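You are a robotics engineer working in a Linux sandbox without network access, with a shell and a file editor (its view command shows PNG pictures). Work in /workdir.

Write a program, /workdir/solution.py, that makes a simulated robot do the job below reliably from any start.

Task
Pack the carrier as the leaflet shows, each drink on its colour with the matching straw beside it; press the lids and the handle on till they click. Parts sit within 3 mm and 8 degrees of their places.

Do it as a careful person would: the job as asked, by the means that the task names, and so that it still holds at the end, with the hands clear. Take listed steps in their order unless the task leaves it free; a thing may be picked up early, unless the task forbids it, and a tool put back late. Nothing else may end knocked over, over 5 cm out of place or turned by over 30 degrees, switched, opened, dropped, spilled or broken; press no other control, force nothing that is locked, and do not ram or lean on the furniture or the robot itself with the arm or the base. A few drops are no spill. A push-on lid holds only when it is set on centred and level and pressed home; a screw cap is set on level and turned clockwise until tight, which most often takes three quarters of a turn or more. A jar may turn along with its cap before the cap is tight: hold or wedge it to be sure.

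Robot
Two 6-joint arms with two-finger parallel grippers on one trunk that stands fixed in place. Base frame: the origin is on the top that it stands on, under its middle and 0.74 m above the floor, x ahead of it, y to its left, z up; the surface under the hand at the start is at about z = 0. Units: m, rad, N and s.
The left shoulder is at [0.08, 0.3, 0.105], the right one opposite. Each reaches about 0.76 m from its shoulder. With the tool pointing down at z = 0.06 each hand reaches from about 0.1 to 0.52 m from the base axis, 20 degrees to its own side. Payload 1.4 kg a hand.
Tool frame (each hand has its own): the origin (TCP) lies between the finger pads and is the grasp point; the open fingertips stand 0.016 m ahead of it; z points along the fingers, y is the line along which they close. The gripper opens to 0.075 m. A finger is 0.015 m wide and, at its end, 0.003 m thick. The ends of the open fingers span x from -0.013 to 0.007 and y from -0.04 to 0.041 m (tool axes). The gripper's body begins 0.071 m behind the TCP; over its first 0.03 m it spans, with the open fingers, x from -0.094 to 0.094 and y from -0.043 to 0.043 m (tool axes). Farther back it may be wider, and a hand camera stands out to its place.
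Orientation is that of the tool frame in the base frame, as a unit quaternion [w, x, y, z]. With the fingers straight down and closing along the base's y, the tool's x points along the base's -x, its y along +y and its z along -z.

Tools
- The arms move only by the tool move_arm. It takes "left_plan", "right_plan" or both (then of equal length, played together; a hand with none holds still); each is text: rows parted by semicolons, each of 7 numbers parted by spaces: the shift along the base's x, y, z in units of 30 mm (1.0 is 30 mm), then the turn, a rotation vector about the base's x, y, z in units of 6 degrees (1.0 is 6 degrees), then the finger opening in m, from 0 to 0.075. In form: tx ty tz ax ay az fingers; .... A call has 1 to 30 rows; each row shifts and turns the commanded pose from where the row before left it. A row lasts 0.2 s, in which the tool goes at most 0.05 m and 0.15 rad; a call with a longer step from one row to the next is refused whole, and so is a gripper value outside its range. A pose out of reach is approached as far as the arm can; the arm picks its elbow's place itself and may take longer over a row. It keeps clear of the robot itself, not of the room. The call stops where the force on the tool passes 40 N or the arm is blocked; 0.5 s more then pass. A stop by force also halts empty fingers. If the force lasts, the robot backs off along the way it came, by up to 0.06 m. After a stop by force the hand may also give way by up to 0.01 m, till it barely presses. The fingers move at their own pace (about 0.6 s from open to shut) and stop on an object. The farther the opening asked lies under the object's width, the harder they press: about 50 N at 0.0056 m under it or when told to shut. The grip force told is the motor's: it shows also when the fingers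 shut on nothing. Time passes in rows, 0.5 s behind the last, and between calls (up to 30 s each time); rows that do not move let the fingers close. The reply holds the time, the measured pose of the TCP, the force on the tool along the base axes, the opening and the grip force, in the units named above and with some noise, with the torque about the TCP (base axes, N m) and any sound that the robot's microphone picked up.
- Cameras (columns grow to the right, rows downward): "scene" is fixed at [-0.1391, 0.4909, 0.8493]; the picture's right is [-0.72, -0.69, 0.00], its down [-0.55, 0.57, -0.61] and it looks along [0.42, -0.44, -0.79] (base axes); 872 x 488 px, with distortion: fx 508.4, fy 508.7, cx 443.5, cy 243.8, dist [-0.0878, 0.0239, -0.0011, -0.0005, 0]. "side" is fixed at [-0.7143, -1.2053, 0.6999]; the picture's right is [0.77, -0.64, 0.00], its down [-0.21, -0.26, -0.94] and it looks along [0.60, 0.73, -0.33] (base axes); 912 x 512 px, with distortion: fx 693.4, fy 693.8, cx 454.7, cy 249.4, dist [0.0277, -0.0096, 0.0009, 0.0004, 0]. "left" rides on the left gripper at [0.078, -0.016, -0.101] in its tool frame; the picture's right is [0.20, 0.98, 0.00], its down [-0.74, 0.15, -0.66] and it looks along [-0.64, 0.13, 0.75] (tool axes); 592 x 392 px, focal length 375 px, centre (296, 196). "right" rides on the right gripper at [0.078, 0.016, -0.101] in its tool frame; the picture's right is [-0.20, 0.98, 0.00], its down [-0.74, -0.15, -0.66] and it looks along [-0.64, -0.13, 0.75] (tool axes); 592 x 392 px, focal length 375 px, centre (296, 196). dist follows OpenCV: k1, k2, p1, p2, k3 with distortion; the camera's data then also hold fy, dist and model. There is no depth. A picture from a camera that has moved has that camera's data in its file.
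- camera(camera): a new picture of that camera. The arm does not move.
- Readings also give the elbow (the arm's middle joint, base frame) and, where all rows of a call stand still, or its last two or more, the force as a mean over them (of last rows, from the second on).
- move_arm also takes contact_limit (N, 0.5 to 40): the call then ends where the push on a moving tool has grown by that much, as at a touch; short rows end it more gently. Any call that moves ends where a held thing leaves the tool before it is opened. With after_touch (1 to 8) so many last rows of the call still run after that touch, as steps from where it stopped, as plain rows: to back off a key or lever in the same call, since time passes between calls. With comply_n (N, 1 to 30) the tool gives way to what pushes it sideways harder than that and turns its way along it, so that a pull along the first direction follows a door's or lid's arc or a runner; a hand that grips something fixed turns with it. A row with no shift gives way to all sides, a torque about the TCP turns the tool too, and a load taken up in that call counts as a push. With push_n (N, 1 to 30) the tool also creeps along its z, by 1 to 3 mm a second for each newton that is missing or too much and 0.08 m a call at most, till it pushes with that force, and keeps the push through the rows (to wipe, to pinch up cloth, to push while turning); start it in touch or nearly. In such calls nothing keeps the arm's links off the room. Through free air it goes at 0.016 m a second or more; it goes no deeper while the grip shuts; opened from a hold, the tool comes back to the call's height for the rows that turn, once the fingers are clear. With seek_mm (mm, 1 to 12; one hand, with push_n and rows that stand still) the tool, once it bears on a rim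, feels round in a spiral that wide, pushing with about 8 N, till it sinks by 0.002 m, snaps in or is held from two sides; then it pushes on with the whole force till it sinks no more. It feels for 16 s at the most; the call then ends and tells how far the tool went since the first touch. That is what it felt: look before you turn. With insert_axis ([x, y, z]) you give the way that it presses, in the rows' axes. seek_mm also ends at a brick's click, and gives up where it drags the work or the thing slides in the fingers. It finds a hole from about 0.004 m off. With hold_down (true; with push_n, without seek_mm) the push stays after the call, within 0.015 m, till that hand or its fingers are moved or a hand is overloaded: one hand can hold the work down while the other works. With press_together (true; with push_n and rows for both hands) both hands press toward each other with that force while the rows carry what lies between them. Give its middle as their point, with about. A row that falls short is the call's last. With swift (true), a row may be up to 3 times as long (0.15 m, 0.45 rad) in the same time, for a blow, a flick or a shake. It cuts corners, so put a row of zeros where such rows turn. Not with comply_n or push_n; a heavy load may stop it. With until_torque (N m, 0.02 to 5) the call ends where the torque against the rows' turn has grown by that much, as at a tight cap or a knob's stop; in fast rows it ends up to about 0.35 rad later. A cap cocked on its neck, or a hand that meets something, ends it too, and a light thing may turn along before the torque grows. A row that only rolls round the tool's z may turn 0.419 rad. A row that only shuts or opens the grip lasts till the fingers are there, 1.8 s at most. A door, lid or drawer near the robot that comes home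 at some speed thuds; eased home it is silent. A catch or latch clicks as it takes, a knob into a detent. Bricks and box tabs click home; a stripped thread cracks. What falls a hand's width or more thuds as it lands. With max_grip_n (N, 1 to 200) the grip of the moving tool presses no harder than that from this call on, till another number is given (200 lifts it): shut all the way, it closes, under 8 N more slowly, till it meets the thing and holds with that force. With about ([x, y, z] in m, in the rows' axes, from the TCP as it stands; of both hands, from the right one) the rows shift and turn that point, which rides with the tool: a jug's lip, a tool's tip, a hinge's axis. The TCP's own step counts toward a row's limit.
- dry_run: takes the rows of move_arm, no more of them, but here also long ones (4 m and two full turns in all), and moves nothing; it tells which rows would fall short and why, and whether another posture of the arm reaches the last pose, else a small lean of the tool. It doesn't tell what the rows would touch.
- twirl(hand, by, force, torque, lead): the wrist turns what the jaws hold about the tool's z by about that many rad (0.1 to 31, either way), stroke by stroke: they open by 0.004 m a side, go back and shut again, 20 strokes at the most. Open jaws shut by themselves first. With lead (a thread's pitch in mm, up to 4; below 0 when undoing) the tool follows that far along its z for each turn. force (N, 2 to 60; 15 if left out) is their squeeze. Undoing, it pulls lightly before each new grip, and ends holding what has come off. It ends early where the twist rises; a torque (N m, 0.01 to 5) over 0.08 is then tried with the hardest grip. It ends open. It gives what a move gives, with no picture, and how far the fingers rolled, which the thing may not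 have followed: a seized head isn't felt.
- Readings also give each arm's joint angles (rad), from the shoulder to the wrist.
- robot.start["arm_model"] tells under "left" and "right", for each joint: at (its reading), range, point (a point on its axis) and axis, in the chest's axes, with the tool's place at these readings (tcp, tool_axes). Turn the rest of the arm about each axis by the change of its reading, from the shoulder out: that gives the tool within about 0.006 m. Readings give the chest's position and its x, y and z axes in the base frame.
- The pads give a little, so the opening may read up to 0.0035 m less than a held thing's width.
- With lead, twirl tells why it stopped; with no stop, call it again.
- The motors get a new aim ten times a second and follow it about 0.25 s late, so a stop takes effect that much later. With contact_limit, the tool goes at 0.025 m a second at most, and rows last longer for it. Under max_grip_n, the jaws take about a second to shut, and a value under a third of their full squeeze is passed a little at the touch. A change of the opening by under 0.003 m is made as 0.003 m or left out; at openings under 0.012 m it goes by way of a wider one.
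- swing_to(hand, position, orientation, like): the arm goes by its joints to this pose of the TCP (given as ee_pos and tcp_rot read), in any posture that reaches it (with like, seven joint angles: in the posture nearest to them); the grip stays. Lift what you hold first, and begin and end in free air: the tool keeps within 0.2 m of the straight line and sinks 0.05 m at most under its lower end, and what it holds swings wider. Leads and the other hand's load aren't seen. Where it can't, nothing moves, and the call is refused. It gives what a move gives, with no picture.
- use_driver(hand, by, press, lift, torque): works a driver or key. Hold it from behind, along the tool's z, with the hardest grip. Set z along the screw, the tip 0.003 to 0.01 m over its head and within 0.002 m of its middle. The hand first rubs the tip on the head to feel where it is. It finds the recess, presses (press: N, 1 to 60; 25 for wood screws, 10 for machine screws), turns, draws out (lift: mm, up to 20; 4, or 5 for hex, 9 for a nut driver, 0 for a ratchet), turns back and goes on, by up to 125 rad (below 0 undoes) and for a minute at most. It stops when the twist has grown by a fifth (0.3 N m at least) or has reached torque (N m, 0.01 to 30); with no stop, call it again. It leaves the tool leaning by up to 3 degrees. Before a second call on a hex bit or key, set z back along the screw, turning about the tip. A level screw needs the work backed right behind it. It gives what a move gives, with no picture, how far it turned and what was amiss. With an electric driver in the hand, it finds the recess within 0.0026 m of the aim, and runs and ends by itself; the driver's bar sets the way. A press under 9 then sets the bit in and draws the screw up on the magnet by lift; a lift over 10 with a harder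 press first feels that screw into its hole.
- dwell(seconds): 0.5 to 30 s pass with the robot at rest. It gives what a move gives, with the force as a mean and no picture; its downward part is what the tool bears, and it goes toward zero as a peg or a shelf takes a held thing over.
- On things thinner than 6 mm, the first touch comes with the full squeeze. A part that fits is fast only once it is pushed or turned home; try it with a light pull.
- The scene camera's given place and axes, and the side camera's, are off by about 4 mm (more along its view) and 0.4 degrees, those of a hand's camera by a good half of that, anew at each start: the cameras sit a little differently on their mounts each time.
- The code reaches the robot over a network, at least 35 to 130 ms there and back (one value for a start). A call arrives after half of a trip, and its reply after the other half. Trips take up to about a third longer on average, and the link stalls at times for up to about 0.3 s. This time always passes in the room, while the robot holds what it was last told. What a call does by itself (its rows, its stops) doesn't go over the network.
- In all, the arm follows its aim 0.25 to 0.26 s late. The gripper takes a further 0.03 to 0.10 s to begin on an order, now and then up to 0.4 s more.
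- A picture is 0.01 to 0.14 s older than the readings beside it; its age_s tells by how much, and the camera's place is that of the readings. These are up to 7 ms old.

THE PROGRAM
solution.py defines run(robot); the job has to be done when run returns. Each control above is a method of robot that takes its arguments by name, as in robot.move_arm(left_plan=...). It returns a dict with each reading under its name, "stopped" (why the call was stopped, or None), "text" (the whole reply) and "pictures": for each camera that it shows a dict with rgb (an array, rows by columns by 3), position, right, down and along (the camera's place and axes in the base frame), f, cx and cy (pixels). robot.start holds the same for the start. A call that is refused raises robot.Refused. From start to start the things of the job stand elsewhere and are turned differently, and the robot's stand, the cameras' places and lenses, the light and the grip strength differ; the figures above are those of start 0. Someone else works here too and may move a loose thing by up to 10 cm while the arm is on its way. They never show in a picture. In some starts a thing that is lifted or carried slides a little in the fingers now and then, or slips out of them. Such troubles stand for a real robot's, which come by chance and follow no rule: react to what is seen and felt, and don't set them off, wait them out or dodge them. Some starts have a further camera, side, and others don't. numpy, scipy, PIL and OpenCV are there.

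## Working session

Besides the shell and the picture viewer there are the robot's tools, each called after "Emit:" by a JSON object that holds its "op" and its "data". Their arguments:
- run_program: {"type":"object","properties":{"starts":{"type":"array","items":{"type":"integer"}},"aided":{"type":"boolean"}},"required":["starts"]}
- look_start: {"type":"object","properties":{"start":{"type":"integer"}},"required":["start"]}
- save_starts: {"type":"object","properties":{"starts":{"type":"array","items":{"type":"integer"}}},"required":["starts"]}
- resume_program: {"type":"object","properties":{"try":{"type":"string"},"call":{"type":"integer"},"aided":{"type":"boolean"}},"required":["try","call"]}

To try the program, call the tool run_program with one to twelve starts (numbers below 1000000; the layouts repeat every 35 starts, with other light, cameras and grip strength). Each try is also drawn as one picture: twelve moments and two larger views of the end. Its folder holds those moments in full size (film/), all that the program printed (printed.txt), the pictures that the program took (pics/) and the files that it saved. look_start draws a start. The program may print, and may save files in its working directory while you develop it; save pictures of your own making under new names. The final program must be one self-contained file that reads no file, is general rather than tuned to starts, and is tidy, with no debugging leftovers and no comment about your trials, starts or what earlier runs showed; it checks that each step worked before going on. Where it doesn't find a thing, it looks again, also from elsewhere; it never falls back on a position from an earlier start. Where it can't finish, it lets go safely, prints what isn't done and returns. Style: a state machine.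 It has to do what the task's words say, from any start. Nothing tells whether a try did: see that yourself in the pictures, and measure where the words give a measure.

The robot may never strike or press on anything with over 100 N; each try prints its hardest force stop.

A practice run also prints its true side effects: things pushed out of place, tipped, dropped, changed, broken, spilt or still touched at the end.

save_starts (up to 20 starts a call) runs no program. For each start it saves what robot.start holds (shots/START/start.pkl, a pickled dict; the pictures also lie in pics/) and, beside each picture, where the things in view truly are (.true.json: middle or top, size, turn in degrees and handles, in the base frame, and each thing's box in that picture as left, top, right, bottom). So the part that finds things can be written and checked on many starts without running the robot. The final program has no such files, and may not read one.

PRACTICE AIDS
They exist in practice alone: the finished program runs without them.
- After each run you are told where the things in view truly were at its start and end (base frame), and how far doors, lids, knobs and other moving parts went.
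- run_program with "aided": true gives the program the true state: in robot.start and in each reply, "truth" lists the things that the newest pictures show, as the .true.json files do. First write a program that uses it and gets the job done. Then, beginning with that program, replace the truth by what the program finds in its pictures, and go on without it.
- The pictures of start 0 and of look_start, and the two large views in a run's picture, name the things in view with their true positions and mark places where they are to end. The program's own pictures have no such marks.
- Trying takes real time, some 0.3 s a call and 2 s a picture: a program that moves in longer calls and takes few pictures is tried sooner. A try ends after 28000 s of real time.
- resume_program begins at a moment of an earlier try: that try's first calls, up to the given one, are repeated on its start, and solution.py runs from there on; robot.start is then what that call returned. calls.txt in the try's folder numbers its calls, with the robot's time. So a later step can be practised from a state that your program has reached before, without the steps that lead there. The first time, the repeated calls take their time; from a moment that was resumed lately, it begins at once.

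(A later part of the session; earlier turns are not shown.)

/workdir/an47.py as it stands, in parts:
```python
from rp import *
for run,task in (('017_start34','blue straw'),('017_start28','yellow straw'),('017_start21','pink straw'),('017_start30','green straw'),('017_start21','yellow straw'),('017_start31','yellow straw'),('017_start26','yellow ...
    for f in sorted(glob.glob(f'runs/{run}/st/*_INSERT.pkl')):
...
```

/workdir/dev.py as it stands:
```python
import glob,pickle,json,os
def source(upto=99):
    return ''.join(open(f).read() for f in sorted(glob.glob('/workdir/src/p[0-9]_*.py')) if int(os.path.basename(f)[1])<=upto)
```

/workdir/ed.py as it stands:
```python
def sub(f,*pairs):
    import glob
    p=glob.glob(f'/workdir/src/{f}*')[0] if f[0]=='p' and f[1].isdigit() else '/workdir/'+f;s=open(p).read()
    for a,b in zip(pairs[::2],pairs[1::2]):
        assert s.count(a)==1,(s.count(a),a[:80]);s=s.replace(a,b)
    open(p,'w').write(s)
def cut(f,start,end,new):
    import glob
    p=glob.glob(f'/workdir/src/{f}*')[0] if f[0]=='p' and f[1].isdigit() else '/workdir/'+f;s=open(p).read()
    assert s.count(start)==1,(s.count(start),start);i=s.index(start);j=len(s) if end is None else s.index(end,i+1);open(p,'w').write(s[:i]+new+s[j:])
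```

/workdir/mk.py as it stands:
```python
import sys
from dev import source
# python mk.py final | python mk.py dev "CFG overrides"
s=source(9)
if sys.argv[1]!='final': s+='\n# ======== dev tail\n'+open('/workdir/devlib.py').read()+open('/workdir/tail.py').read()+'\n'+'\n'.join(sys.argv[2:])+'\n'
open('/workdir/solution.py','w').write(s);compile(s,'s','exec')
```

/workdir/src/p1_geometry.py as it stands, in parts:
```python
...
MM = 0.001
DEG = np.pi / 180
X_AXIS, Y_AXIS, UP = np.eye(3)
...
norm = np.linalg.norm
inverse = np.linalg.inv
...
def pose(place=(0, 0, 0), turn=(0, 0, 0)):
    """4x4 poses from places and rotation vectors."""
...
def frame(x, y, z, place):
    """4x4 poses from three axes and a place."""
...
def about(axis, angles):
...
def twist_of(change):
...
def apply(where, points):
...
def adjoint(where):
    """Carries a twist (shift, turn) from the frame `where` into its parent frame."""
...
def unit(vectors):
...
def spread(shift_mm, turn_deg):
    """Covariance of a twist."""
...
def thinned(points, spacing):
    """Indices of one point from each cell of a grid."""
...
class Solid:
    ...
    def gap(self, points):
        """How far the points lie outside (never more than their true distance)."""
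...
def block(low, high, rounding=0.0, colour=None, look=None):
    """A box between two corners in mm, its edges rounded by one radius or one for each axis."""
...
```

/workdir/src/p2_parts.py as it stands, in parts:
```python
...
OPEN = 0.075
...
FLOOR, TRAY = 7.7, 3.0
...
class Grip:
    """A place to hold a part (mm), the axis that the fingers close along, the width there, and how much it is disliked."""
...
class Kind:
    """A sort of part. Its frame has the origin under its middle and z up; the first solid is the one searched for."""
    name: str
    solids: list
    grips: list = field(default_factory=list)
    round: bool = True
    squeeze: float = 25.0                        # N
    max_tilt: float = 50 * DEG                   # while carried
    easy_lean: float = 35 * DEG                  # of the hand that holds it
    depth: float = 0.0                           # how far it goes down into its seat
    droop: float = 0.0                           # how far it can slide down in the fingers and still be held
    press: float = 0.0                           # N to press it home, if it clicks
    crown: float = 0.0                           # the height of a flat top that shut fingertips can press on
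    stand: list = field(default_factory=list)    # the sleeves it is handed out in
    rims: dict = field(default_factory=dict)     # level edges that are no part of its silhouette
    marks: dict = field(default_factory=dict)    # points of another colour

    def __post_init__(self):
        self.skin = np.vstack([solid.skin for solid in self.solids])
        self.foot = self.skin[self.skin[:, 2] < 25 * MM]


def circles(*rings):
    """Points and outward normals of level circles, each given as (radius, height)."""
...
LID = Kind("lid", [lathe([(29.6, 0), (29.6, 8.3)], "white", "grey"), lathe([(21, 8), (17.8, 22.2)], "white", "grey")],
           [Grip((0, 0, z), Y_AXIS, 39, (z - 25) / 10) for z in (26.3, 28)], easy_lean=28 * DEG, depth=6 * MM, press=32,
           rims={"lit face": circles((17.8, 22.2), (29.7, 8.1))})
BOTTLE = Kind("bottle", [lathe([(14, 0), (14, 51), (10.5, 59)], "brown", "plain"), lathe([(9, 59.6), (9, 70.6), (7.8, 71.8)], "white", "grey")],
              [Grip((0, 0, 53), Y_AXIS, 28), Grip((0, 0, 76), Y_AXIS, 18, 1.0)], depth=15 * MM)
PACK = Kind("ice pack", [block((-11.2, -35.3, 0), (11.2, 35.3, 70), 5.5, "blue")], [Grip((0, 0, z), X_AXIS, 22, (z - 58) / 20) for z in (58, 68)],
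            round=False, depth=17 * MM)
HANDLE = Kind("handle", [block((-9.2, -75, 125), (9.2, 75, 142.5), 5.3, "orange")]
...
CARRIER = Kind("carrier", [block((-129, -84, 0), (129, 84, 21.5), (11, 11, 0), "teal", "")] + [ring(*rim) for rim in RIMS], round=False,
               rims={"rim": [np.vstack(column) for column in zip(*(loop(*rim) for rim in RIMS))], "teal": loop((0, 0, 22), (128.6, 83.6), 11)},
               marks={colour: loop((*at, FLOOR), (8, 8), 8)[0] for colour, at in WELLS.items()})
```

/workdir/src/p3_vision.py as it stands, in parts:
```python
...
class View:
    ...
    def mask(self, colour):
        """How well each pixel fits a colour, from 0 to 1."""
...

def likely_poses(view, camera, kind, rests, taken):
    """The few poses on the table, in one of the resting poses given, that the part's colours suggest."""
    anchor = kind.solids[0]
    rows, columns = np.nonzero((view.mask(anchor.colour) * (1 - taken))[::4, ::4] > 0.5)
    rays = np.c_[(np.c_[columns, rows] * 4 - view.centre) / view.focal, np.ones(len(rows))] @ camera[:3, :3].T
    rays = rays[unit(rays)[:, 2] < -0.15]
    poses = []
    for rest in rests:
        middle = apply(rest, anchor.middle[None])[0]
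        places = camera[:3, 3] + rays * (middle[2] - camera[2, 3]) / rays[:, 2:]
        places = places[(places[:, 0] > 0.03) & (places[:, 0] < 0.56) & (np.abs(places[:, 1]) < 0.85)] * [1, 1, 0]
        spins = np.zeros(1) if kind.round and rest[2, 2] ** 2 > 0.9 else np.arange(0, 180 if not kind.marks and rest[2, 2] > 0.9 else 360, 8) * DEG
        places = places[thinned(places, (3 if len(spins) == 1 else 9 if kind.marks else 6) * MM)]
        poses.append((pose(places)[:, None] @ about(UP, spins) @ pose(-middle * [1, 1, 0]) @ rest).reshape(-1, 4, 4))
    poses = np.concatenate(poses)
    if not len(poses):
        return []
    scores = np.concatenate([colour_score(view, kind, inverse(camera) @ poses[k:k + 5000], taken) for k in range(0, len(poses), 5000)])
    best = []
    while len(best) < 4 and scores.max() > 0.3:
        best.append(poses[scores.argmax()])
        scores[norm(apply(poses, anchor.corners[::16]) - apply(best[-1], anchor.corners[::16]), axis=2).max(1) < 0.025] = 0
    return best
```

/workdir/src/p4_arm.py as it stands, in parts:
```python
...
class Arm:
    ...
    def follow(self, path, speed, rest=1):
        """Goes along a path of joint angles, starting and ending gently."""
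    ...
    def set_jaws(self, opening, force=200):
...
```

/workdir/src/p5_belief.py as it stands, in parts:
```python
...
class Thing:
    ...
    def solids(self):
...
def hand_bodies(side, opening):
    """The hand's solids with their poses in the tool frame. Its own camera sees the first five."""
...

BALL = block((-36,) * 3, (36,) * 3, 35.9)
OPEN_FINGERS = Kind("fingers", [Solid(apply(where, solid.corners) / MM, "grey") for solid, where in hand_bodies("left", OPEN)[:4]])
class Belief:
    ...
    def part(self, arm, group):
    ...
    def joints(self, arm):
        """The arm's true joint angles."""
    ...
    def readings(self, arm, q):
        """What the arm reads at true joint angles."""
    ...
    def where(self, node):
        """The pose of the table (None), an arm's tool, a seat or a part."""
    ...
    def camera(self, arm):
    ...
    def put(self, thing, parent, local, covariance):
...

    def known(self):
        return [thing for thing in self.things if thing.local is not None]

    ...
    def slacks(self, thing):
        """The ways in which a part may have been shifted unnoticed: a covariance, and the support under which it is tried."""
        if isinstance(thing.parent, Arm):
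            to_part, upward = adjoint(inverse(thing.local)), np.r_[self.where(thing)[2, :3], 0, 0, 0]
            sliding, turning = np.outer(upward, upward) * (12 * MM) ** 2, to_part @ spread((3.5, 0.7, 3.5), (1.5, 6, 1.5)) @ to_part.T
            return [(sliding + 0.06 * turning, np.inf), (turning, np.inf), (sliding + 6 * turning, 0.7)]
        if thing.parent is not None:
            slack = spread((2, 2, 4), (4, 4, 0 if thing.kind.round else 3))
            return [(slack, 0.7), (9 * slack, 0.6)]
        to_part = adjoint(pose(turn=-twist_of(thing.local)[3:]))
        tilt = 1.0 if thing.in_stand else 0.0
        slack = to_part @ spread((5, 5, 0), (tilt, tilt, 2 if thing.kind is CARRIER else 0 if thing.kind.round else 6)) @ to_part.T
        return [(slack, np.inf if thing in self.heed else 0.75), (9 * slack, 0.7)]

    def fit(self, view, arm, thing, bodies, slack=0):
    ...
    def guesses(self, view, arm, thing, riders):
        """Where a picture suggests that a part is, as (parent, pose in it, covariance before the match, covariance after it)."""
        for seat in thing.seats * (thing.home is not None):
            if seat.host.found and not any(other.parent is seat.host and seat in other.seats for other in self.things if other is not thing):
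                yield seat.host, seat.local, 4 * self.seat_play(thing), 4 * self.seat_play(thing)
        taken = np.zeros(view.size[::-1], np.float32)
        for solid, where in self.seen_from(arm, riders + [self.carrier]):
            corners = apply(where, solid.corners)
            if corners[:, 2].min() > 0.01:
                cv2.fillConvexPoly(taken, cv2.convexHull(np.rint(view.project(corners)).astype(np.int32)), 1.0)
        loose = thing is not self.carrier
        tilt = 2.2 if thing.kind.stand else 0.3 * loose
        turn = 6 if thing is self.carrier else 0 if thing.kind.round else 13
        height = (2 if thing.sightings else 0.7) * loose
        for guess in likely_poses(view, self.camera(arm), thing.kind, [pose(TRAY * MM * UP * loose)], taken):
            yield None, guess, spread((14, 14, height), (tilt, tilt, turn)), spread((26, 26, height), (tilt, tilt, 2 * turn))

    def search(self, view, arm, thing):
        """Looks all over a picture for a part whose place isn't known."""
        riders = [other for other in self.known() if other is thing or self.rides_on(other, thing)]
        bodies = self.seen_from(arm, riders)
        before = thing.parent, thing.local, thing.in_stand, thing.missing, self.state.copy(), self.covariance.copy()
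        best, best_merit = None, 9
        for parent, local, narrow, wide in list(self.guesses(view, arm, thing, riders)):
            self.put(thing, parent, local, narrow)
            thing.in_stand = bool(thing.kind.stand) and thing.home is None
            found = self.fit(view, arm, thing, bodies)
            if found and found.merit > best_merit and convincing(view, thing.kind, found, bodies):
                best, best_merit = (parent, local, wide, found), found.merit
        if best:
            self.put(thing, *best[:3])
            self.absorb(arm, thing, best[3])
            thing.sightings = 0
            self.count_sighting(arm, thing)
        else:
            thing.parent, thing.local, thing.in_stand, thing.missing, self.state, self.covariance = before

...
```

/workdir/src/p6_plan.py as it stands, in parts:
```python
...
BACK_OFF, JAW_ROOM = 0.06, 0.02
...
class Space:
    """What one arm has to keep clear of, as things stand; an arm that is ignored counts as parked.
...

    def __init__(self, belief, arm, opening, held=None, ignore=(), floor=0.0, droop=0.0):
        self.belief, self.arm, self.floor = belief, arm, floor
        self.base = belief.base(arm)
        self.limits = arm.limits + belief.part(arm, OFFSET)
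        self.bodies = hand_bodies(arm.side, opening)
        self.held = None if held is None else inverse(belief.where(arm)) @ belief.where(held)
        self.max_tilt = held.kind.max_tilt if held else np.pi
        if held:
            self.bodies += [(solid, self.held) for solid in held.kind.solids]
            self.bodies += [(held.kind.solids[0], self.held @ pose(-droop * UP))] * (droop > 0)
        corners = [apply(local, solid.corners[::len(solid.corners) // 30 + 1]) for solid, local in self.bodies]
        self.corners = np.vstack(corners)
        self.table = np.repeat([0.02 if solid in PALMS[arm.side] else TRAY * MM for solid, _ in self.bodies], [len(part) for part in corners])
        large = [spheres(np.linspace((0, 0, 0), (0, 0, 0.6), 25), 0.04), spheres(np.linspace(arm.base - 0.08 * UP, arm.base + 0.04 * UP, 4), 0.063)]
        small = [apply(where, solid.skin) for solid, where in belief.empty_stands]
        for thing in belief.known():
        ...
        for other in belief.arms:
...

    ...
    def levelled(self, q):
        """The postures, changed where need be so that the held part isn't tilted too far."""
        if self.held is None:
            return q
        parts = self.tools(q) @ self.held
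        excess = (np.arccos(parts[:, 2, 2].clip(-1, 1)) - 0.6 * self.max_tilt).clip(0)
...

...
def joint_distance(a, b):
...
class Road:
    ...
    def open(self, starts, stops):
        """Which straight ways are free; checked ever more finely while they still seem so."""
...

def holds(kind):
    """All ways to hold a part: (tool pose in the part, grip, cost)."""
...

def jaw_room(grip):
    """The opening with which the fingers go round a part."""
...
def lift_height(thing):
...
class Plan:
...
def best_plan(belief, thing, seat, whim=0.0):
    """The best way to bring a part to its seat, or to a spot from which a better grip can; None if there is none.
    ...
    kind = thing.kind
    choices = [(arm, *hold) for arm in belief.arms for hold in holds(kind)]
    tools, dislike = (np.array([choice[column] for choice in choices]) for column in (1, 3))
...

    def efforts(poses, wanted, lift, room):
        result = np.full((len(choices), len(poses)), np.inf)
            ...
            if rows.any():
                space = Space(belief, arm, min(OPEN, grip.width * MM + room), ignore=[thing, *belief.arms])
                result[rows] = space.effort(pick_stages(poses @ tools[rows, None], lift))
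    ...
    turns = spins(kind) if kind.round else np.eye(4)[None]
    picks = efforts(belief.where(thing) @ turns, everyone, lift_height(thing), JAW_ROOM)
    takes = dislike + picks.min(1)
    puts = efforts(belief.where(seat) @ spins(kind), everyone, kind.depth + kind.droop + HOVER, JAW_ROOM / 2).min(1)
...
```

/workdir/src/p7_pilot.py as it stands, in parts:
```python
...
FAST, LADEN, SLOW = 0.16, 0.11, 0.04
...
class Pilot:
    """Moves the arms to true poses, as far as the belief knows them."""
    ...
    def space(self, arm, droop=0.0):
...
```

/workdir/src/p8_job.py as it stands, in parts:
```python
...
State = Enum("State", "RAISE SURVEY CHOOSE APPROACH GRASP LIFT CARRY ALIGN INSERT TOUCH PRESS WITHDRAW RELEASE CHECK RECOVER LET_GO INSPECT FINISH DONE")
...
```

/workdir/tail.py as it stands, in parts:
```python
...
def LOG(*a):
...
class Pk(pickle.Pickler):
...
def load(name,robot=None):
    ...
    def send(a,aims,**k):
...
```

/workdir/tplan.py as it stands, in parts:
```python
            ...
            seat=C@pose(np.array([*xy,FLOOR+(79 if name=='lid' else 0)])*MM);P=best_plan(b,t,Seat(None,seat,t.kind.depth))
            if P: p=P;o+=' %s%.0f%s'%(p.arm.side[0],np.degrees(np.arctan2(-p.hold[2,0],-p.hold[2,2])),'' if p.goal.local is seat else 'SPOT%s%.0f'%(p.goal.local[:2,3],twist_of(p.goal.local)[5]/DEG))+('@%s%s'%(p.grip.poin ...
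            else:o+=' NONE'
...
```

```bash
cd /workdir && python - <<'EOF'
from ed import *
sub('p2','''[Grip((0, 0, 53), Y_AXIS, 28), Grip((0, 0, 76), Y_AXIS, 18, 1.0)]''','''[Grip((0, 0, 43), Y_AXIS, 28), Grip((0, 0, 53), Y_AXIS, 28, 0.4), Grip((0, 0, 76), Y_AXIS, 18, 1.4)]''',
'''[Grip((0, 0, z), X_AXIS, 22, (z - 58) / 20) for z in (58, 68)]''','''[Grip((0, 0, z), X_AXIS, 22, (z - 48) / 20) for z in (48, 58, 68)]''')
sub('tplan.py',"if name in('straw','bottle')","if name in('straw','bottle','ice pack')")
EOF
(OMP_NUM_THREADS=1 timeout 560 python tplan.py $(seq 0 13) 15 16 17 > o1.txt 2>&1 &  OMP_NUM_THREADS=1 timeout 560 python tplan.py $(seq 18 34) > o2.txt 2>&1; wait); cat o1.txt o2.txt | cut -c1-200
```

```text
0  |dri l15 l7 l15 l7 |lid r15 r22 r30 r22 |bot l15@76 |ice l15@68 |str r30@135 r-15@70 r45@100 r30@100 |han r30@0x 7s
1  |dri l15 l22 l7 l15 |lid r22 r15 r22 r38 |bot l22@76 |ice l15@68 |str r53@115 r30@135 r30@100 r15@100 |han r38@0x 7s
2  |dri l15 l7 l15 l7 |lid r15 r22 r30 r22 |bot l-15@43 |ice l15@68 |str r30@135 r22@135 r45@100 r30@115 |han r30@0x 7s
3  |dri l7 l15 l7 l7 |lid l15 l15 l15 l22 |bot l-15@43 |ice l22@68 |str l45@135 l38@115 l45@100 l30@85 |han r60@-25x 6s
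4  |dri l7 l15 l7 l7 |lid r22 r15 l22 r38 |bot l15@76 |ice l15@68 |str r53@115 r-15@70 r38@100 r15@100 |han r45@0x 8s
5  |dri l7 l7 l7 l7 |lid l15 l15 l15 l22 |bot l-15@43 |ice l15@68 |str r53@135 l38@115 l45@100 l38@115 |han r53@0x 6s
6  |dri l15 l30 l7 l22 |lid r15 r15 r15 r22 |bot l30@76 |ice l15@68 |str r38@135 r-15@70 r22@115 r15@100 |han r22@0x 6s
7  |dri l7 l15 l7 l7 |lid l15 l15 l7 l22 |bot l-0@43 |ice l22@68 |str l45@135 l38@115 l45@115 r22@100 |han l68@0x 6s
8  |dri l15 l22 l7 l15 |lid r15 r15 r22 r22 |bot l22@76 |ice l15@68 |str r45@135 r22@135 r22@100 r15@100 |han r30@0x 7s
9  |dri l7 l15 l7 l15 |lid r22 r15 r22 r38 |bot l22@76 |ice l15@68 |str r53@135 r30@135 r30@100 r15@100 |han r30@0x 7s
10  |dri l7 l7 l7 l7 |lid l15 l15 l7 l22 |bot l-7@43 |ice l15@68 |str l45@135 l38@115 l45@115 r22@100 |han l68@0x 6s
11  |dri l7 l7 l7 l7 |lid l7 l15 l15 l22 |bot l15@76 |ice l15@68 |str r38@135 l38@135 l45@100 l38@115 |han r38@0x 7s
12  |dri l7 l7 l7 l7 |lid l15 l15 l15 l22 |bot l-15@43 |ice l15@68 |str r45@135 l38@115 l45@100 r45@115 |han r45@0x 7s
13  |dri l7 l15 l7 l7 |lid l15 l15 l15 l22 |bot l-0@43 |ice l15@68 |str l45@135 l38@115 l45@115 r22@85 |han l68@0x 7s
15  |dri l15 l7 l7 l7 |lid r15 r22 r30 r22 |bot l-7@43 |ice l15@68 |str r30@135 r22@135 r45@100 r22@115 |han r30@0x 8s
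16  |dri l7 l7 l7 l7 |lid l15 l15 l15 l22 |bot l-0@43 |ice l15@68 |str l45@135 l38@115 l45@115 r22@100 |han l68@0x 8s
17  |dri l22 l38 l15 l22 |lid r15 r15 r15 r22 |bot l38@76 |ice l22@68 |str r38@135 r-15@70 r22@115 r15@100 |han r30@0x 8s
18  |dri l7 l7 l7 l7 |lid l7 l15 l15 l22 |bot l-7@43 |ice l15@68 |str r30@135 l38@115 r30@115 l30@85 |han l68@0x 7s
19  |dri l15 l7 l15 l7 |lid l15 r22 l22 r22 |bot l-15@43 |ice l15@68 |str r38@135 r-15@70 r45@100 r30@115 |han r30@0x 7s
20  |dri l7 l7 l7 l7 |lid l15 l15 l7 l22 |bot l7@53 |ice l15@68 |str r45@115 l38@115 r22@115 l30@85 |han r45@0x 7s
21  |dri l7 l7 l7 l7 |lid l15 l15 l15 l22 |bot l-0@43 |ice l22@68 |str l45@135 l38@115 l45@115 r22@100 |han l68@0x 7s
22  |dri l7 l15 l7 l7 |lid l15 l15 l15 l22 |bot l-0@43 |ice l15@68 |str l45@135 l38@115 l45@115 r22@100 |han l68@0x 7s
23  |dri l7 l7 l7 l7 |lid l7 l15 l15 l22 |bot l-7@43 |ice l15@68 |str r30@135 l38@115 l45@100 l30@85 |han r60@0x 7s
24  |dri l7 l7 l7 l7 |lid l15 l15 l15 l22 |bot l7@53 |ice l15@68 |str r53@135 l38@115 r22@115 l30@85 |han r45@0x 7s
25  |dri l7 l7 l7 l15 |lid l22 r22 r15 r22 |bot l7@53 |ice l15@68 |str r22@135 r45@115 r15@100 r30@100 |han r30@0x 7s
26  |dri l15 l7 l22 l7 |lid r22 r30 r22 r15 |bot l-15@43 |ice l15@68 |str r22@135 r30@135 r22@115 r38@85 |han r30@0x 7s
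27  |dri l15 l22 l7 l15 |lid r22 r15 r22 r30 |bot l22@76 |ice l15@68 |str r45@135 r22@135 r22@100 r15@100 |han r30@0x 7s
28  |dri l7 l7 l7 l7 |lid l15 l15 l15 l22 |bot l-7@43 |ice l15@68 |str l45@135 l38@115 l45@115 r22@85 |han l68@0x 6s
29  |dri l7 l7 l15 l15 |lid l22 r22 r15 r15 |bot l-0@43 |ice l15@68 |str r22@135 r45@135 r15@100 r38@100 |han r22SPOT[ 0.31 -0.21]75@0x 7s
30  |dri l7 l15 l7 l22 |lid r22 r15 r15 r15 |bot l22@76 |ice l15@68 |str r22@135 r38@135 r15@100 r15@85 |han r22@0x 7s
31  |dri l7 l7 l7 l7 |lid l15 l15 l15 l22 |bot l-15@43 |ice l15@68 |str r45@135 l38@115 l45@100 r45@100 |han r45@0x 7s
32  |dri l7 l7 l7 l7 |lid l15 l15 l7 l22 |bot l-0@43 |ice l15@68 |str r53@115 l38@115 r30@115 l30@85 |han r45@-25x 7s
33  |dri l15 l7 l15 l7 |lid r15 r22 r30 r22 |bot l-15@43 |ice l15@68 |str r22@135 r-15@70 r38@100 r22@115 |han r22@0x 8s
34  |dri l7 l7 l7 l7 |lid l7 l15 l15 l22 |bot l-22@43 |ice l15@58 |str r45@135 l30@115 l45@100 r45@115 |han r45@0x 7s
```

```bash
cd /workdir && grep -h "^LIFT.* bottle\|^LIFT.*ice pack" runs/017*/log.txt runs/015*/log.txt | sed 's/.* t [0-9]* //; s/lean.*grip//; s/op.*//' | sort | uniq -c; python mk.py dev "MAX_REC=25"
```

```text
     11 bottle left  (0, 0, 53)  
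     11 bottle left  (0, 0, 76)  
      3 ice pack left  (0, 0, 58)  
     19 ice pack left  (0, 0, 68)  
```

```bash
cd /workdir && cp -r src src_bak4 && cat > e11.py <<'EOF'
from ed import *
sub('p2','''        self.foot = self.skin[self.skin[:, 2] < 25 * MM]
''','''        self.foot = self.skin[self.skin[:, 2] < 25 * MM]
        fallen = about(Y_AXIS, self.topple)
        self.fallen = pose(-apply(fallen, self.skin)[:, 2].min() * UP) @ fallen
''','''    stand: list = field(''','''    topple: float = 90 * DEG                     # how far it turns when it falls over
    stand: list = field(''',
'''easy_lean=28 * DEG, depth=6 * MM, press=32,
''','''easy_lean=28 * DEG, depth=6 * MM, press=32, topple=np.pi,
''','''[Grip((0, 0, z), X_AXIS, 22, (z - 48) / 20) for z in (48, 58, 68)],
            round=False''','''
            [Grip((0, 0, z), X_AXIS, 22, (z - 58) / 20) for z in (58, 68)] + [Grip((0, 0, 45), Y_AXIS, 70.6, 4.0)], round=False''')
sub('p2','5.5, "blue")], \n','5.5, "blue")],\n')
sub('p5','''    def known(self):''','''    def lies(self, thing):
        return self.where(thing)[2, 2] < 0.7

    def known(self):''',
'''        to_part = adjoint(pose(turn=-twist_of(thing.local)[3:]))
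        tilt = 1.0 if thing.in_stand else 0.0
        slack = to_part @ spread((5, 5, 0), (tilt, tilt, 2 if thing.kind is CARRIER else 0 if thing.kind.round else 6)) @ to_part.T
''','''        tilt = 1.0 if thing.in_stand else 0.0
        turn = 2 if thing.kind is CARRIER else 0 if thing.kind.round and not self.lies(thing) else 6
        slack = table_spread(thing.local, (5, 5, 0), (tilt, tilt, turn))
''','''BALL = block(''','''def table_spread(where, shift_mm, turn_deg):
    """Covariance of a part's twist, from deviations along the table's axes."""
    to_part = adjoint(pose(turn=-twist_of(where)[3:]))
    return to_part @ spread(shift_mm, turn_deg) @ to_part.T


BALL = block(''',
'''        for guess in likely_poses(view, self.camera(arm), thing.kind, [pose(TRAY * MM * UP * loose)], taken):
            yield None, guess, spread((14, 14, height), (tilt, tilt, turn)), spread((26, 26, height), (tilt, tilt, 2 * turn))
''','''        for guess in likely_poses(view, self.camera(arm), thing.kind, pose(TRAY * MM * UP * loose), taken):
            yield None, guess, spread((14, 14, height), (tilt, tilt, turn)), spread((26, 26, height), (tilt, tilt, 2 * turn))
        if loose and thing.sightings:
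            for guess in likely_poses(view, self.camera(arm), thing.kind, pose(TRAY * MM * UP) @ thing.kind.fallen, taken):
                yield None, guess, table_spread(guess, (14, 14, 4), (4, 4, 8)), table_spread(guess, (26, 26, 6), (6, 6, 16))
''','''bool(thing.kind.stand) and thing.home is None
''','''bool(thing.kind.stand) and thing.home is None and not self.lies(thing)
''')
cut('p3','def likely_poses(','    if not len(poses):','''def likely_poses(view, camera, kind, rest, taken):
    """The few poses on the table, all resting in the way given, that the part's colours suggest."""
    anchor = kind.solids[0]
    rows, columns = np.nonzero((view.mask(anchor.colour) * (1 - taken))[::4, ::4] > 0.5)
    rays = np.c_[(np.c_[columns, rows] * 4 - view.centre) / view.focal, np.ones(len(rows))] @ camera[:3, :3].T
    rays = rays[unit(rays)[:, 2] < -0.15]
    middle = apply(rest, anchor.middle[None])[0]
    places = camera[:3, 3] + rays * (middle[2] - camera[2, 3]) / rays[:, 2:]
    places = places[(places[:, 0] > 0.03) & (places[:, 0] < 0.56) & (np.abs(places[:, 1]) < 0.85)] * [1, 1, 0]
    spins = np.zeros(1) if kind.round and rest[2, 2] ** 2 > 0.9 else np.arange(0, 180 if not kind.marks and rest[2, 2] > 0.9 else 360, 8) * DEG
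    places = places[thinned(places, (3 if len(spins) == 1 else 9 if kind.marks else 6) * MM)]
    poses = (pose(places)[:, None] @ about(UP, spins) @ pose(-middle * [1, 1, 0]) @ rest).reshape(-1, 4, 4)
''')
sub('p6','''ignore=(), floor=0.0, droop=0.0):''','''ignore=(), floor=0.0, droop=0.0, ground=TRAY * MM):''',
'''else TRAY * MM for solid''','''else ground for solid''',
'''        if self.held is None:
            return q
''','''        if self.held is None or (self.belief.where(self.arm) @ self.held)[2, 2] < np.cos(self.max_tilt + 20 * DEG):
            return q
''','''so that the held part isn't tilted too far."""''','''so that a part that is held upright isn't tilted too far."""''')
cut('p6','def holds(kind):','def jaw_room','''def holds(kind, shallow):
    """All ways to hold a part: (tool pose in the part, grip, cost). Shallow ones keep the fingertips off the table under a fallen part."""
    result = []
    signs, backs = (1,) if kind.round else (1, -1), (0, 5, 8, 11, 13.5) if shallow else (0,)
    for grip, sign, angle, back in itertools.product(kind.grips, signs, np.arange(-180, 180, 7.5) * DEG, backs):
        y = sign * grip.axis
        z = -UP if abs(y[2]) < 0.5 else X_AXIS
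        tool = frame(np.cross(y, z), y, z, np.multiply(grip.point, MM)) @ about(Y_AXIS, -angle) @ pose(-back * MM * UP)
        gaps = (solid.gap(apply(inverse(tool @ where), kind.skin)).min() for solid, where in hand_bodies("left", jaw_room(grip)))
        if tool[2, 2] < 0.2 and min(gaps) > 0.5 * MM:
            lean = np.arccos(-tool[2, 2])
            result.append((tool, grip, grip.cost + 0.4 * back + (lean / kind.easy_lean) ** 2 * (2 if tool[2, 0] > 0 else 1)))
    return result


''')
sub('p6','''for hold in holds(kind)]''','''for hold in holds(kind, belief.lies(thing))]''',
'''    def efforts(poses, wanted, lift, room):''','''    def efforts(poses, wanted, lift, room, ground=TRAY * MM):''',
'''grip.width * MM + room), ignore=[thing, *belief.arms])''','''grip.width * MM + room), ignore=[thing, *belief.arms], ground=ground)''',
'''    picks = efforts(belief.where(thing) @ turns, everyone, lift_height(thing), JAW_ROOM)
''','''    lowest = apply(belief.where(thing), kind.skin)[:, 2].min()
    picks = efforts(belief.where(thing) @ turns, everyone, lift_height(thing), JAW_ROOM, lowest.clip(-TRAY * MM, TRAY * MM))
''')
open('hook2.py','w').write('''
DROPS={};_dropped=[]
def HK(job,st,spy):
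    if st is State.CARRY:
        k=job.part.kind.name;_dropped.append(k);key=(k,_dropped.count(k))
        if key not in DROPS:return
        p=job.pilot;arm=job.arm;frac=np.random.default_rng(int(abs(job.belief.where(job.carrier)[:2,3]).sum()*1e3)+len(_dropped)).uniform(*DROPS[key])
        def travel(a,goal):
            if a is not arm:return Pilot.travel(p,a,goal)
            del p.travel
            route=p.space(a).route(p.belief.joints(a),goal)
            if route is None:return False
            K=np.vstack([p.belief.joints(a),route]);run=np.r_[0,joint_distance(K[1:],K[:-1]).cumsum()];at=frac*run[-1]
            for q in [q for q,r in zip(K[1:],run[1:]) if r<at]+[np.array([np.interp(at,run,c) for c in K.T])]:a.follow([p.belief.readings(a,q)],LADEN)
            LOG('DROP',k,frac,p.belief.where(job.part)[:3,3]*1000);g=a.gripped;a.set_jaws(a.opening+0.008);a.set_jaws(0,25);a.gripped=g;a.send(a.aim[None])
            return True
        p.travel=travel
''')
EOF
python e11.py && grep -n "PACK = " -A2 src/p2_parts.py && cat > an50.py <<'EOF'
# plan for fallen parts at random places
from rp import *
rng=np.random.default_rng(1)
for run in sys.argv[1:]:
  for name in ('ice pack','bottle','blue straw','handle'):
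    for f in sorted(glob.glob(f'runs/{run}/st/*_LIFT.pkl')):
        j=load(f)['job']
        if j.task.name==name:break
    b=j.belief;t=j.part;out=''
    for k in range(4):
        while 1:
            a=rng.uniform(0.1,0.6);c=t.home.local[:3,3]*(1-a)+a*b.where(j.carrier)[:3,3]+rng.normal(size=3)*0.03;c[2]=0
            W=pose(c)@about(UP,rng.uniform(0,6.3))@t.kind.fallen;b.put(t,None,W,np.zeros((6,6)))
            if Space(b,b.arms[0],OPEN,ignore=[t,*b.arms]).obstacles.query(apply(W,t.kind.skin))[0].min()>0.012 and apply(W,t.kind.skin)[:,0].max()<0.5:break
        t0=time.time();p=best_plan(b,t,j.task.seat)
        out+=' | '+('NONE' if p is None else '%s hold%.0f pick%.0f back%.0f z%d%s'%(p.arm.side[0],np.degrees(np.arccos(-p.hold[2,2])),np.degrees(np.arccos(-(W@p.hold)[2,2])),norm(p.hold[:3,3]/MM-p.grip.point),p.grip.point[2],'' if p.goal is j.task.seat else ' SPOT'))+' %.0fs'%(time.time()-t0)
    print(run,name,out,flush=True)
EOF
OMP_NUM_THREADS=1 timeout 570 python an50.py 017_start21 017_start26
```

```text
104:PACK = Kind("ice pack", [block((-11.2, -35.3, 0), (11.2, 35.3, 70), 5.5, "blue")],
105-            [Grip((0, 0, z), X_AXIS, 22, (z - 58) / 20) for z in (58, 68)] + [Grip((0, 0, 45), Y_AXIS, 70.6, 4.0)], round=False, depth=17 * MM)
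106-HANDLE = Kind("handle", [block((-9.2, -75, 125), (9.2, 75, 142.5), 5.3, "orange")]
017_start21 ice pack  | l hold60 pick30 back13 z45 SPOT 2s | NONE 2s | l hold60 pick30 back13 z45 SPOT 2s | NONE 2s
017_start21 bottle  | NONE 7s | l hold45 pick45 back14 z43 SPOT 8s | NONE 9s | NONE 7s
017_start21 blue straw  | NONE 10s | NONE 10s | r hold60 pick30 back14 z70 3s | l hold60 pick30 back14 z115 4s
017_start21 handle  | r hold90 pick0 back11 z134 SPOT 5s | l hold90 pick23 back11 z134 SPOT 5s | r hold90 pick0 back11 z134 SPOT 5s | l hold90 pick8 back11 z134 SPOT 5s
017_start26 ice pack  | NONE 2s | l hold45 pick45 back14 z45 SPOT 2s | l hold60 pick30 back13 z45 SPOT 2s | l hold45 pick45 back14 z45 SPOT 2s
017_start26 bottle  | NONE 6s | l hold60 pick30 back13 z53 SPOT 7s | l hold45 pick45 back13 z76 SPOT 8s | NONE 6s
017_start26 blue straw  | r hold75 pick15 back14 z100 SPOT 9s | r hold68 pick23 back13 z135 4s | NONE 8s | NONE 8s
017_start26 handle  | r hold90 picknan back11 z134 SPOT 5s | r hold90 pick15 back11 z134 SPOT 4s | r hold90 pick0 back11 z134 SPOT 5s | r hold90 pick0 back11 z134 SPOT 5s/workdir/an50.py:16: RuntimeWarning: invalid value encountered in arccos
  out+=' | '+('NONE' if p is None else '%s hold%.0f pick%.0f back%.0f z%d%s'%(p.arm.side[0],np.degrees(np.arccos(-p.hold[2,2])),np.degrees(np.arccos(-(W@p.hold)[2,2])),norm(p.hold[:3,3]/MM-p.grip.point),p.grip.point[2],'' if p.goal is j.task.seat else ' SPOT'))+' %.0fs'%(time.time()-t0)
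```

```bash
cd /workdir && ls && wc -l src/* && diff -r src src_bak4 | head -200
```

```text
an1.py
an10.py
an11.py
an12.py
an13.py
an14.py
an15.py
an16.py
an17.py
an18.py
an19.py
an2.py
an20.py
an21.py
an22.py
an23.py
an24.py
an25.py
an26.py
an27.py
an28.py
an29.py
an3.py
an30.py
an31.py
an32.py
an4.py
an40.py
an41.py
an42.py
an43.py
an44.py
an45.py
an46.py
an47.py
an48.py
an49.py
an5.py
an50.py
an6.py
an7.py
an8.py
an9.py
ba.py
ba2.py
dev.py
devlib.py
e1.py
e10.py
e11.py
e2.py
e3.py
e4.py
e5.py
e6.py
e7.py
e8.py
e9.py
ed.py
explib.py
f1.pkl
f2.pkl
fit2.py
fit3.py
fitfinger.py
fitshape.py
g.npy
hook1.py
hook2.py
hookcam.py
kin.py
lg.py
mk.py
mont.py
o1.txt
o2.txt
ov.py
pics
reach.py
rp.py
runs
shots
sm.py
solution.py
src
src_bak1
src_bak2
src_bak3
src_bak4
start0
t1.py
tags.py
tail.py
tb.py
tm.py
tplan.py
view
vis0.py
zoom.py
   208 src/p1_geometry.py
   115 src/p2_parts.py
   309 src/p3_vision.py
   123 src/p4_arm.py
   373 src/p5_belief.py
   331 src/p6_plan.py
   100 src/p7_pilot.py
   418 src/p8_job.py
  1977 total
diff -r src/p2_parts.py src_bak4/p2_parts.py
71d70
<     topple: float = 90 * DEG                     # how far it turns when it falls over
79,80d77
<         fallen = about(Y_AXIS, self.topple)
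<         self.fallen = pose(-apply(fallen, self.skin)[:, 2].min() * UP) @ fallen
100c97
<            [Grip((0, 0, z), Y_AXIS, 39, (z - 25) / 10) for z in (26.3, 28)], easy_lean=28 * DEG, depth=6 * MM, press=32, topple=np.pi,
---
>            [Grip((0, 0, z), Y_AXIS, 39, (z - 25) / 10) for z in (26.3, 28)], easy_lean=28 * DEG, depth=6 * MM, press=32,
104,105c101,102
< PACK = Kind("ice pack", [block((-11.2, -35.3, 0), (11.2, 35.3, 70), 5.5, "blue")],
<             [Grip((0, 0, z), X_AXIS, 22, (z - 58) / 20) for z in (58, 68)] + [Grip((0, 0, 45), Y_AXIS, 70.6, 4.0)], round=False, depth=17 * MM)
---
> PACK = Kind("ice pack", [block((-11.2, -35.3, 0), (11.2, 35.3, 70), 5.5, "blue")], [Grip((0, 0, z), X_AXIS, 22, (z - 48) / 20) for z in (48, 58, 68)],
>             round=False, depth=17 * MM)
diff -r src/p3_vision.py src_bak4/p3_vision.py
288,289c288,289
< def likely_poses(view, camera, kind, rest, taken):
<     """The few poses on the table, all resting in the way given, that the part's colours suggest."""
---
> def likely_poses(view, camera, kind, rests, taken):
>     """The few poses on the table, in one of the resting poses given, that the part's colours suggest."""
294,299c294,302
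<     middle = apply(rest, anchor.middle[None])[0]
<     places = camera[:3, 3] + rays * (middle[2] - camera[2, 3]) / rays[:, 2:]
<     places = places[(places[:, 0] > 0.03) & (places[:, 0] < 0.56) & (np.abs(places[:, 1]) < 0.85)] * [1, 1, 0]
<     spins = np.zeros(1) if kind.round and rest[2, 2] ** 2 > 0.9 else np.arange(0, 180 if not kind.marks and rest[2, 2] > 0.9 else 360, 8) * DEG
<     places = places[thinned(places, (3 if len(spins) == 1 else 9 if kind.marks else 6) * MM)]
<     poses = (pose(places)[:, None] @ about(UP, spins) @ pose(-middle * [1, 1, 0]) @ rest).reshape(-1, 4, 4)
---
>     poses = []
>     for rest in rests:
>         middle = apply(rest, anchor.middle[None])[0]
>         places = camera[:3, 3] + rays * (middle[2] - camera[2, 3]) / rays[:, 2:]
>         places = places[(places[:, 0] > 0.03) & (places[:, 0] < 0.56) & (np.abs(places[:, 1]) < 0.85)] * [1, 1, 0]
>         spins = np.zeros(1) if kind.round and rest[2, 2] ** 2 > 0.9 else np.arange(0, 180 if not kind.marks and rest[2, 2] > 0.9 else 360, 8) * DEG
>         places = places[thinned(places, (3 if len(spins) == 1 else 9 if kind.marks else 6) * MM)]
>         poses.append((pose(places)[:, None] @ about(UP, spins) @ pose(-middle * [1, 1, 0]) @ rest).reshape(-1, 4, 4))
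>     poses = np.concatenate(poses)
diff -r src/p5_belief.py src_bak4/p5_belief.py
63,68d62
< def table_spread(where, shift_mm, turn_deg):
<     """Covariance of a part's twist, from deviations along the table's axes."""
<     to_part = adjoint(pose(turn=-twist_of(where)[3:]))
<     return to_part @ spread(shift_mm, turn_deg) @ to_part.T
< 
< 
196,198d189
<     def lies(self, thing):
<         return self.where(thing)[2, 2] < 0.7
< 
225a217
>         to_part = adjoint(pose(turn=-twist_of(thing.local)[3:]))
227,228c219
<         turn = 2 if thing.kind is CARRIER else 0 if thing.kind.round and not self.lies(thing) else 6
<         slack = table_spread(thing.local, (5, 5, 0), (tilt, tilt, turn))
---
>         slack = to_part @ spread((5, 5, 0), (tilt, tilt, 2 if thing.kind is CARRIER else 0 if thing.kind.round else 6)) @ to_part.T
324c315
<         for guess in likely_poses(view, self.camera(arm), thing.kind, pose(TRAY * MM * UP * loose), taken):
---
>         for guess in likely_poses(view, self.camera(arm), thing.kind, [pose(TRAY * MM * UP * loose)], taken):
326,328d316
<         if loose and thing.sightings:
<             for guess in likely_poses(view, self.camera(arm), thing.kind, pose(TRAY * MM * UP) @ thing.kind.fallen, taken):
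<                 yield None, guess, table_spread(guess, (14, 14, 4), (4, 4, 8)), table_spread(guess, (26, 26, 6), (6, 6, 16))
338c326
<             thing.in_stand = bool(thing.kind.stand) and thing.home is None and not self.lies(thing)
---
>             thing.in_stand = bool(thing.kind.stand) and thing.home is None
diff -r src/p6_plan.py src_bak4/p6_plan.py
27c27
<     def __init__(self, belief, arm, opening, held=None, ignore=(), floor=0.0, droop=0.0, ground=TRAY * MM):
---
>     def __init__(self, belief, arm, opening, held=None, ignore=(), floor=0.0, droop=0.0):
39c39
<         self.table = np.repeat([0.02 if solid in PALMS[arm.side] else ground for solid, _ in self.bodies], [len(part) for part in corners])
---
>         self.table = np.repeat([0.02 if solid in PALMS[arm.side] else TRAY * MM for solid, _ in self.bodies], [len(part) for part in corners])
101,102c101,102
<         """The postures, changed where need be so that a part that is held upright isn't tilted too far."""
<         if self.held is None or (self.belief.where(self.arm) @ self.held)[2, 2] < np.cos(self.max_tilt + 20 * DEG):
---
>         """The postures, changed where need be so that the held part isn't tilted too far."""
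>         if self.held is None:
222,223c222,223
< def holds(kind, shallow):
<     """All ways to hold a part: (tool pose in the part, grip, cost). Shallow ones keep the fingertips off the table under a fallen part."""
---
> def holds(kind):
>     """All ways to hold a part: (tool pose in the part, grip, cost)."""
225,226c225
<     signs, backs = (1,) if kind.round else (1, -1), (0, 5, 8, 11, 13.5) if shallow else (0,)
<     for grip, sign, angle, back in itertools.product(kind.grips, signs, np.arange(-180, 180, 7.5) * DEG, backs):
---
>     for grip, sign, angle in itertools.product(kind.grips, (1,) if kind.round else (1, -1), np.arange(-180, 180, 7.5) * DEG):
229,231c228,230
<         tool = frame(np.cross(y, z), y, z, np.multiply(grip.point, MM)) @ about(Y_AXIS, -angle) @ pose(-back * MM * UP)
<         gaps = (solid.gap(apply(inverse(tool @ where), kind.skin)).min() for solid, where in hand_bodies("left", jaw_room(grip)))
<         if tool[2, 2] < 0.2 and min(gaps) > 0.5 * MM:
---
>         tool = frame(np.cross(y, z), y, z, np.multiply(grip.point, MM)) @ about(Y_AXIS, -angle)
>         gap = min(solid.gap(apply(inverse(tool @ where), kind.skin)).min() for solid, where in hand_bodies("left", jaw_room(grip)))
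>         if gap > 0.5 * MM and tool[2, 2] < 0.2:
233c232
<             result.append((tool, grip, grip.cost + 0.4 * back + (lean / kind.easy_lean) ** 2 * (2 if tool[2, 0] > 0 else 1)))
---
>             result.append((tool, grip, grip.cost + (lean / kind.easy_lean) ** 2 * (2 if tool[2, 0] > 0 else 1)))
299c298
<     choices = [(arm, *hold) for arm in belief.arms for hold in holds(kind, belief.lies(thing))]
---
>     choices = [(arm, *hold) for arm in belief.arms for hold in holds(kind)]
303c302
<     def efforts(poses, wanted, lift, room, ground=TRAY * MM):
---
>     def efforts(poses, wanted, lift, room):
308c307
<                 space = Space(belief, arm, min(OPEN, grip.width * MM + room), ignore=[thing, *belief.arms], ground=ground)
---
>                 space = Space(belief, arm, min(OPEN, grip.width * MM + room), ignore=[thing, *belief.arms])
314,315c313
<     lowest = apply(belief.where(thing), kind.skin)[:, 2].min()
<     picks = efforts(belief.where(thing) @ turns, everyone, lift_height(thing), JAW_ROOM, lowest.clip(-TRAY * MM, TRAY * MM))
---
>     picks = efforts(belief.where(thing) @ turns, everyone, lift_height(thing), JAW_ROOM)
```

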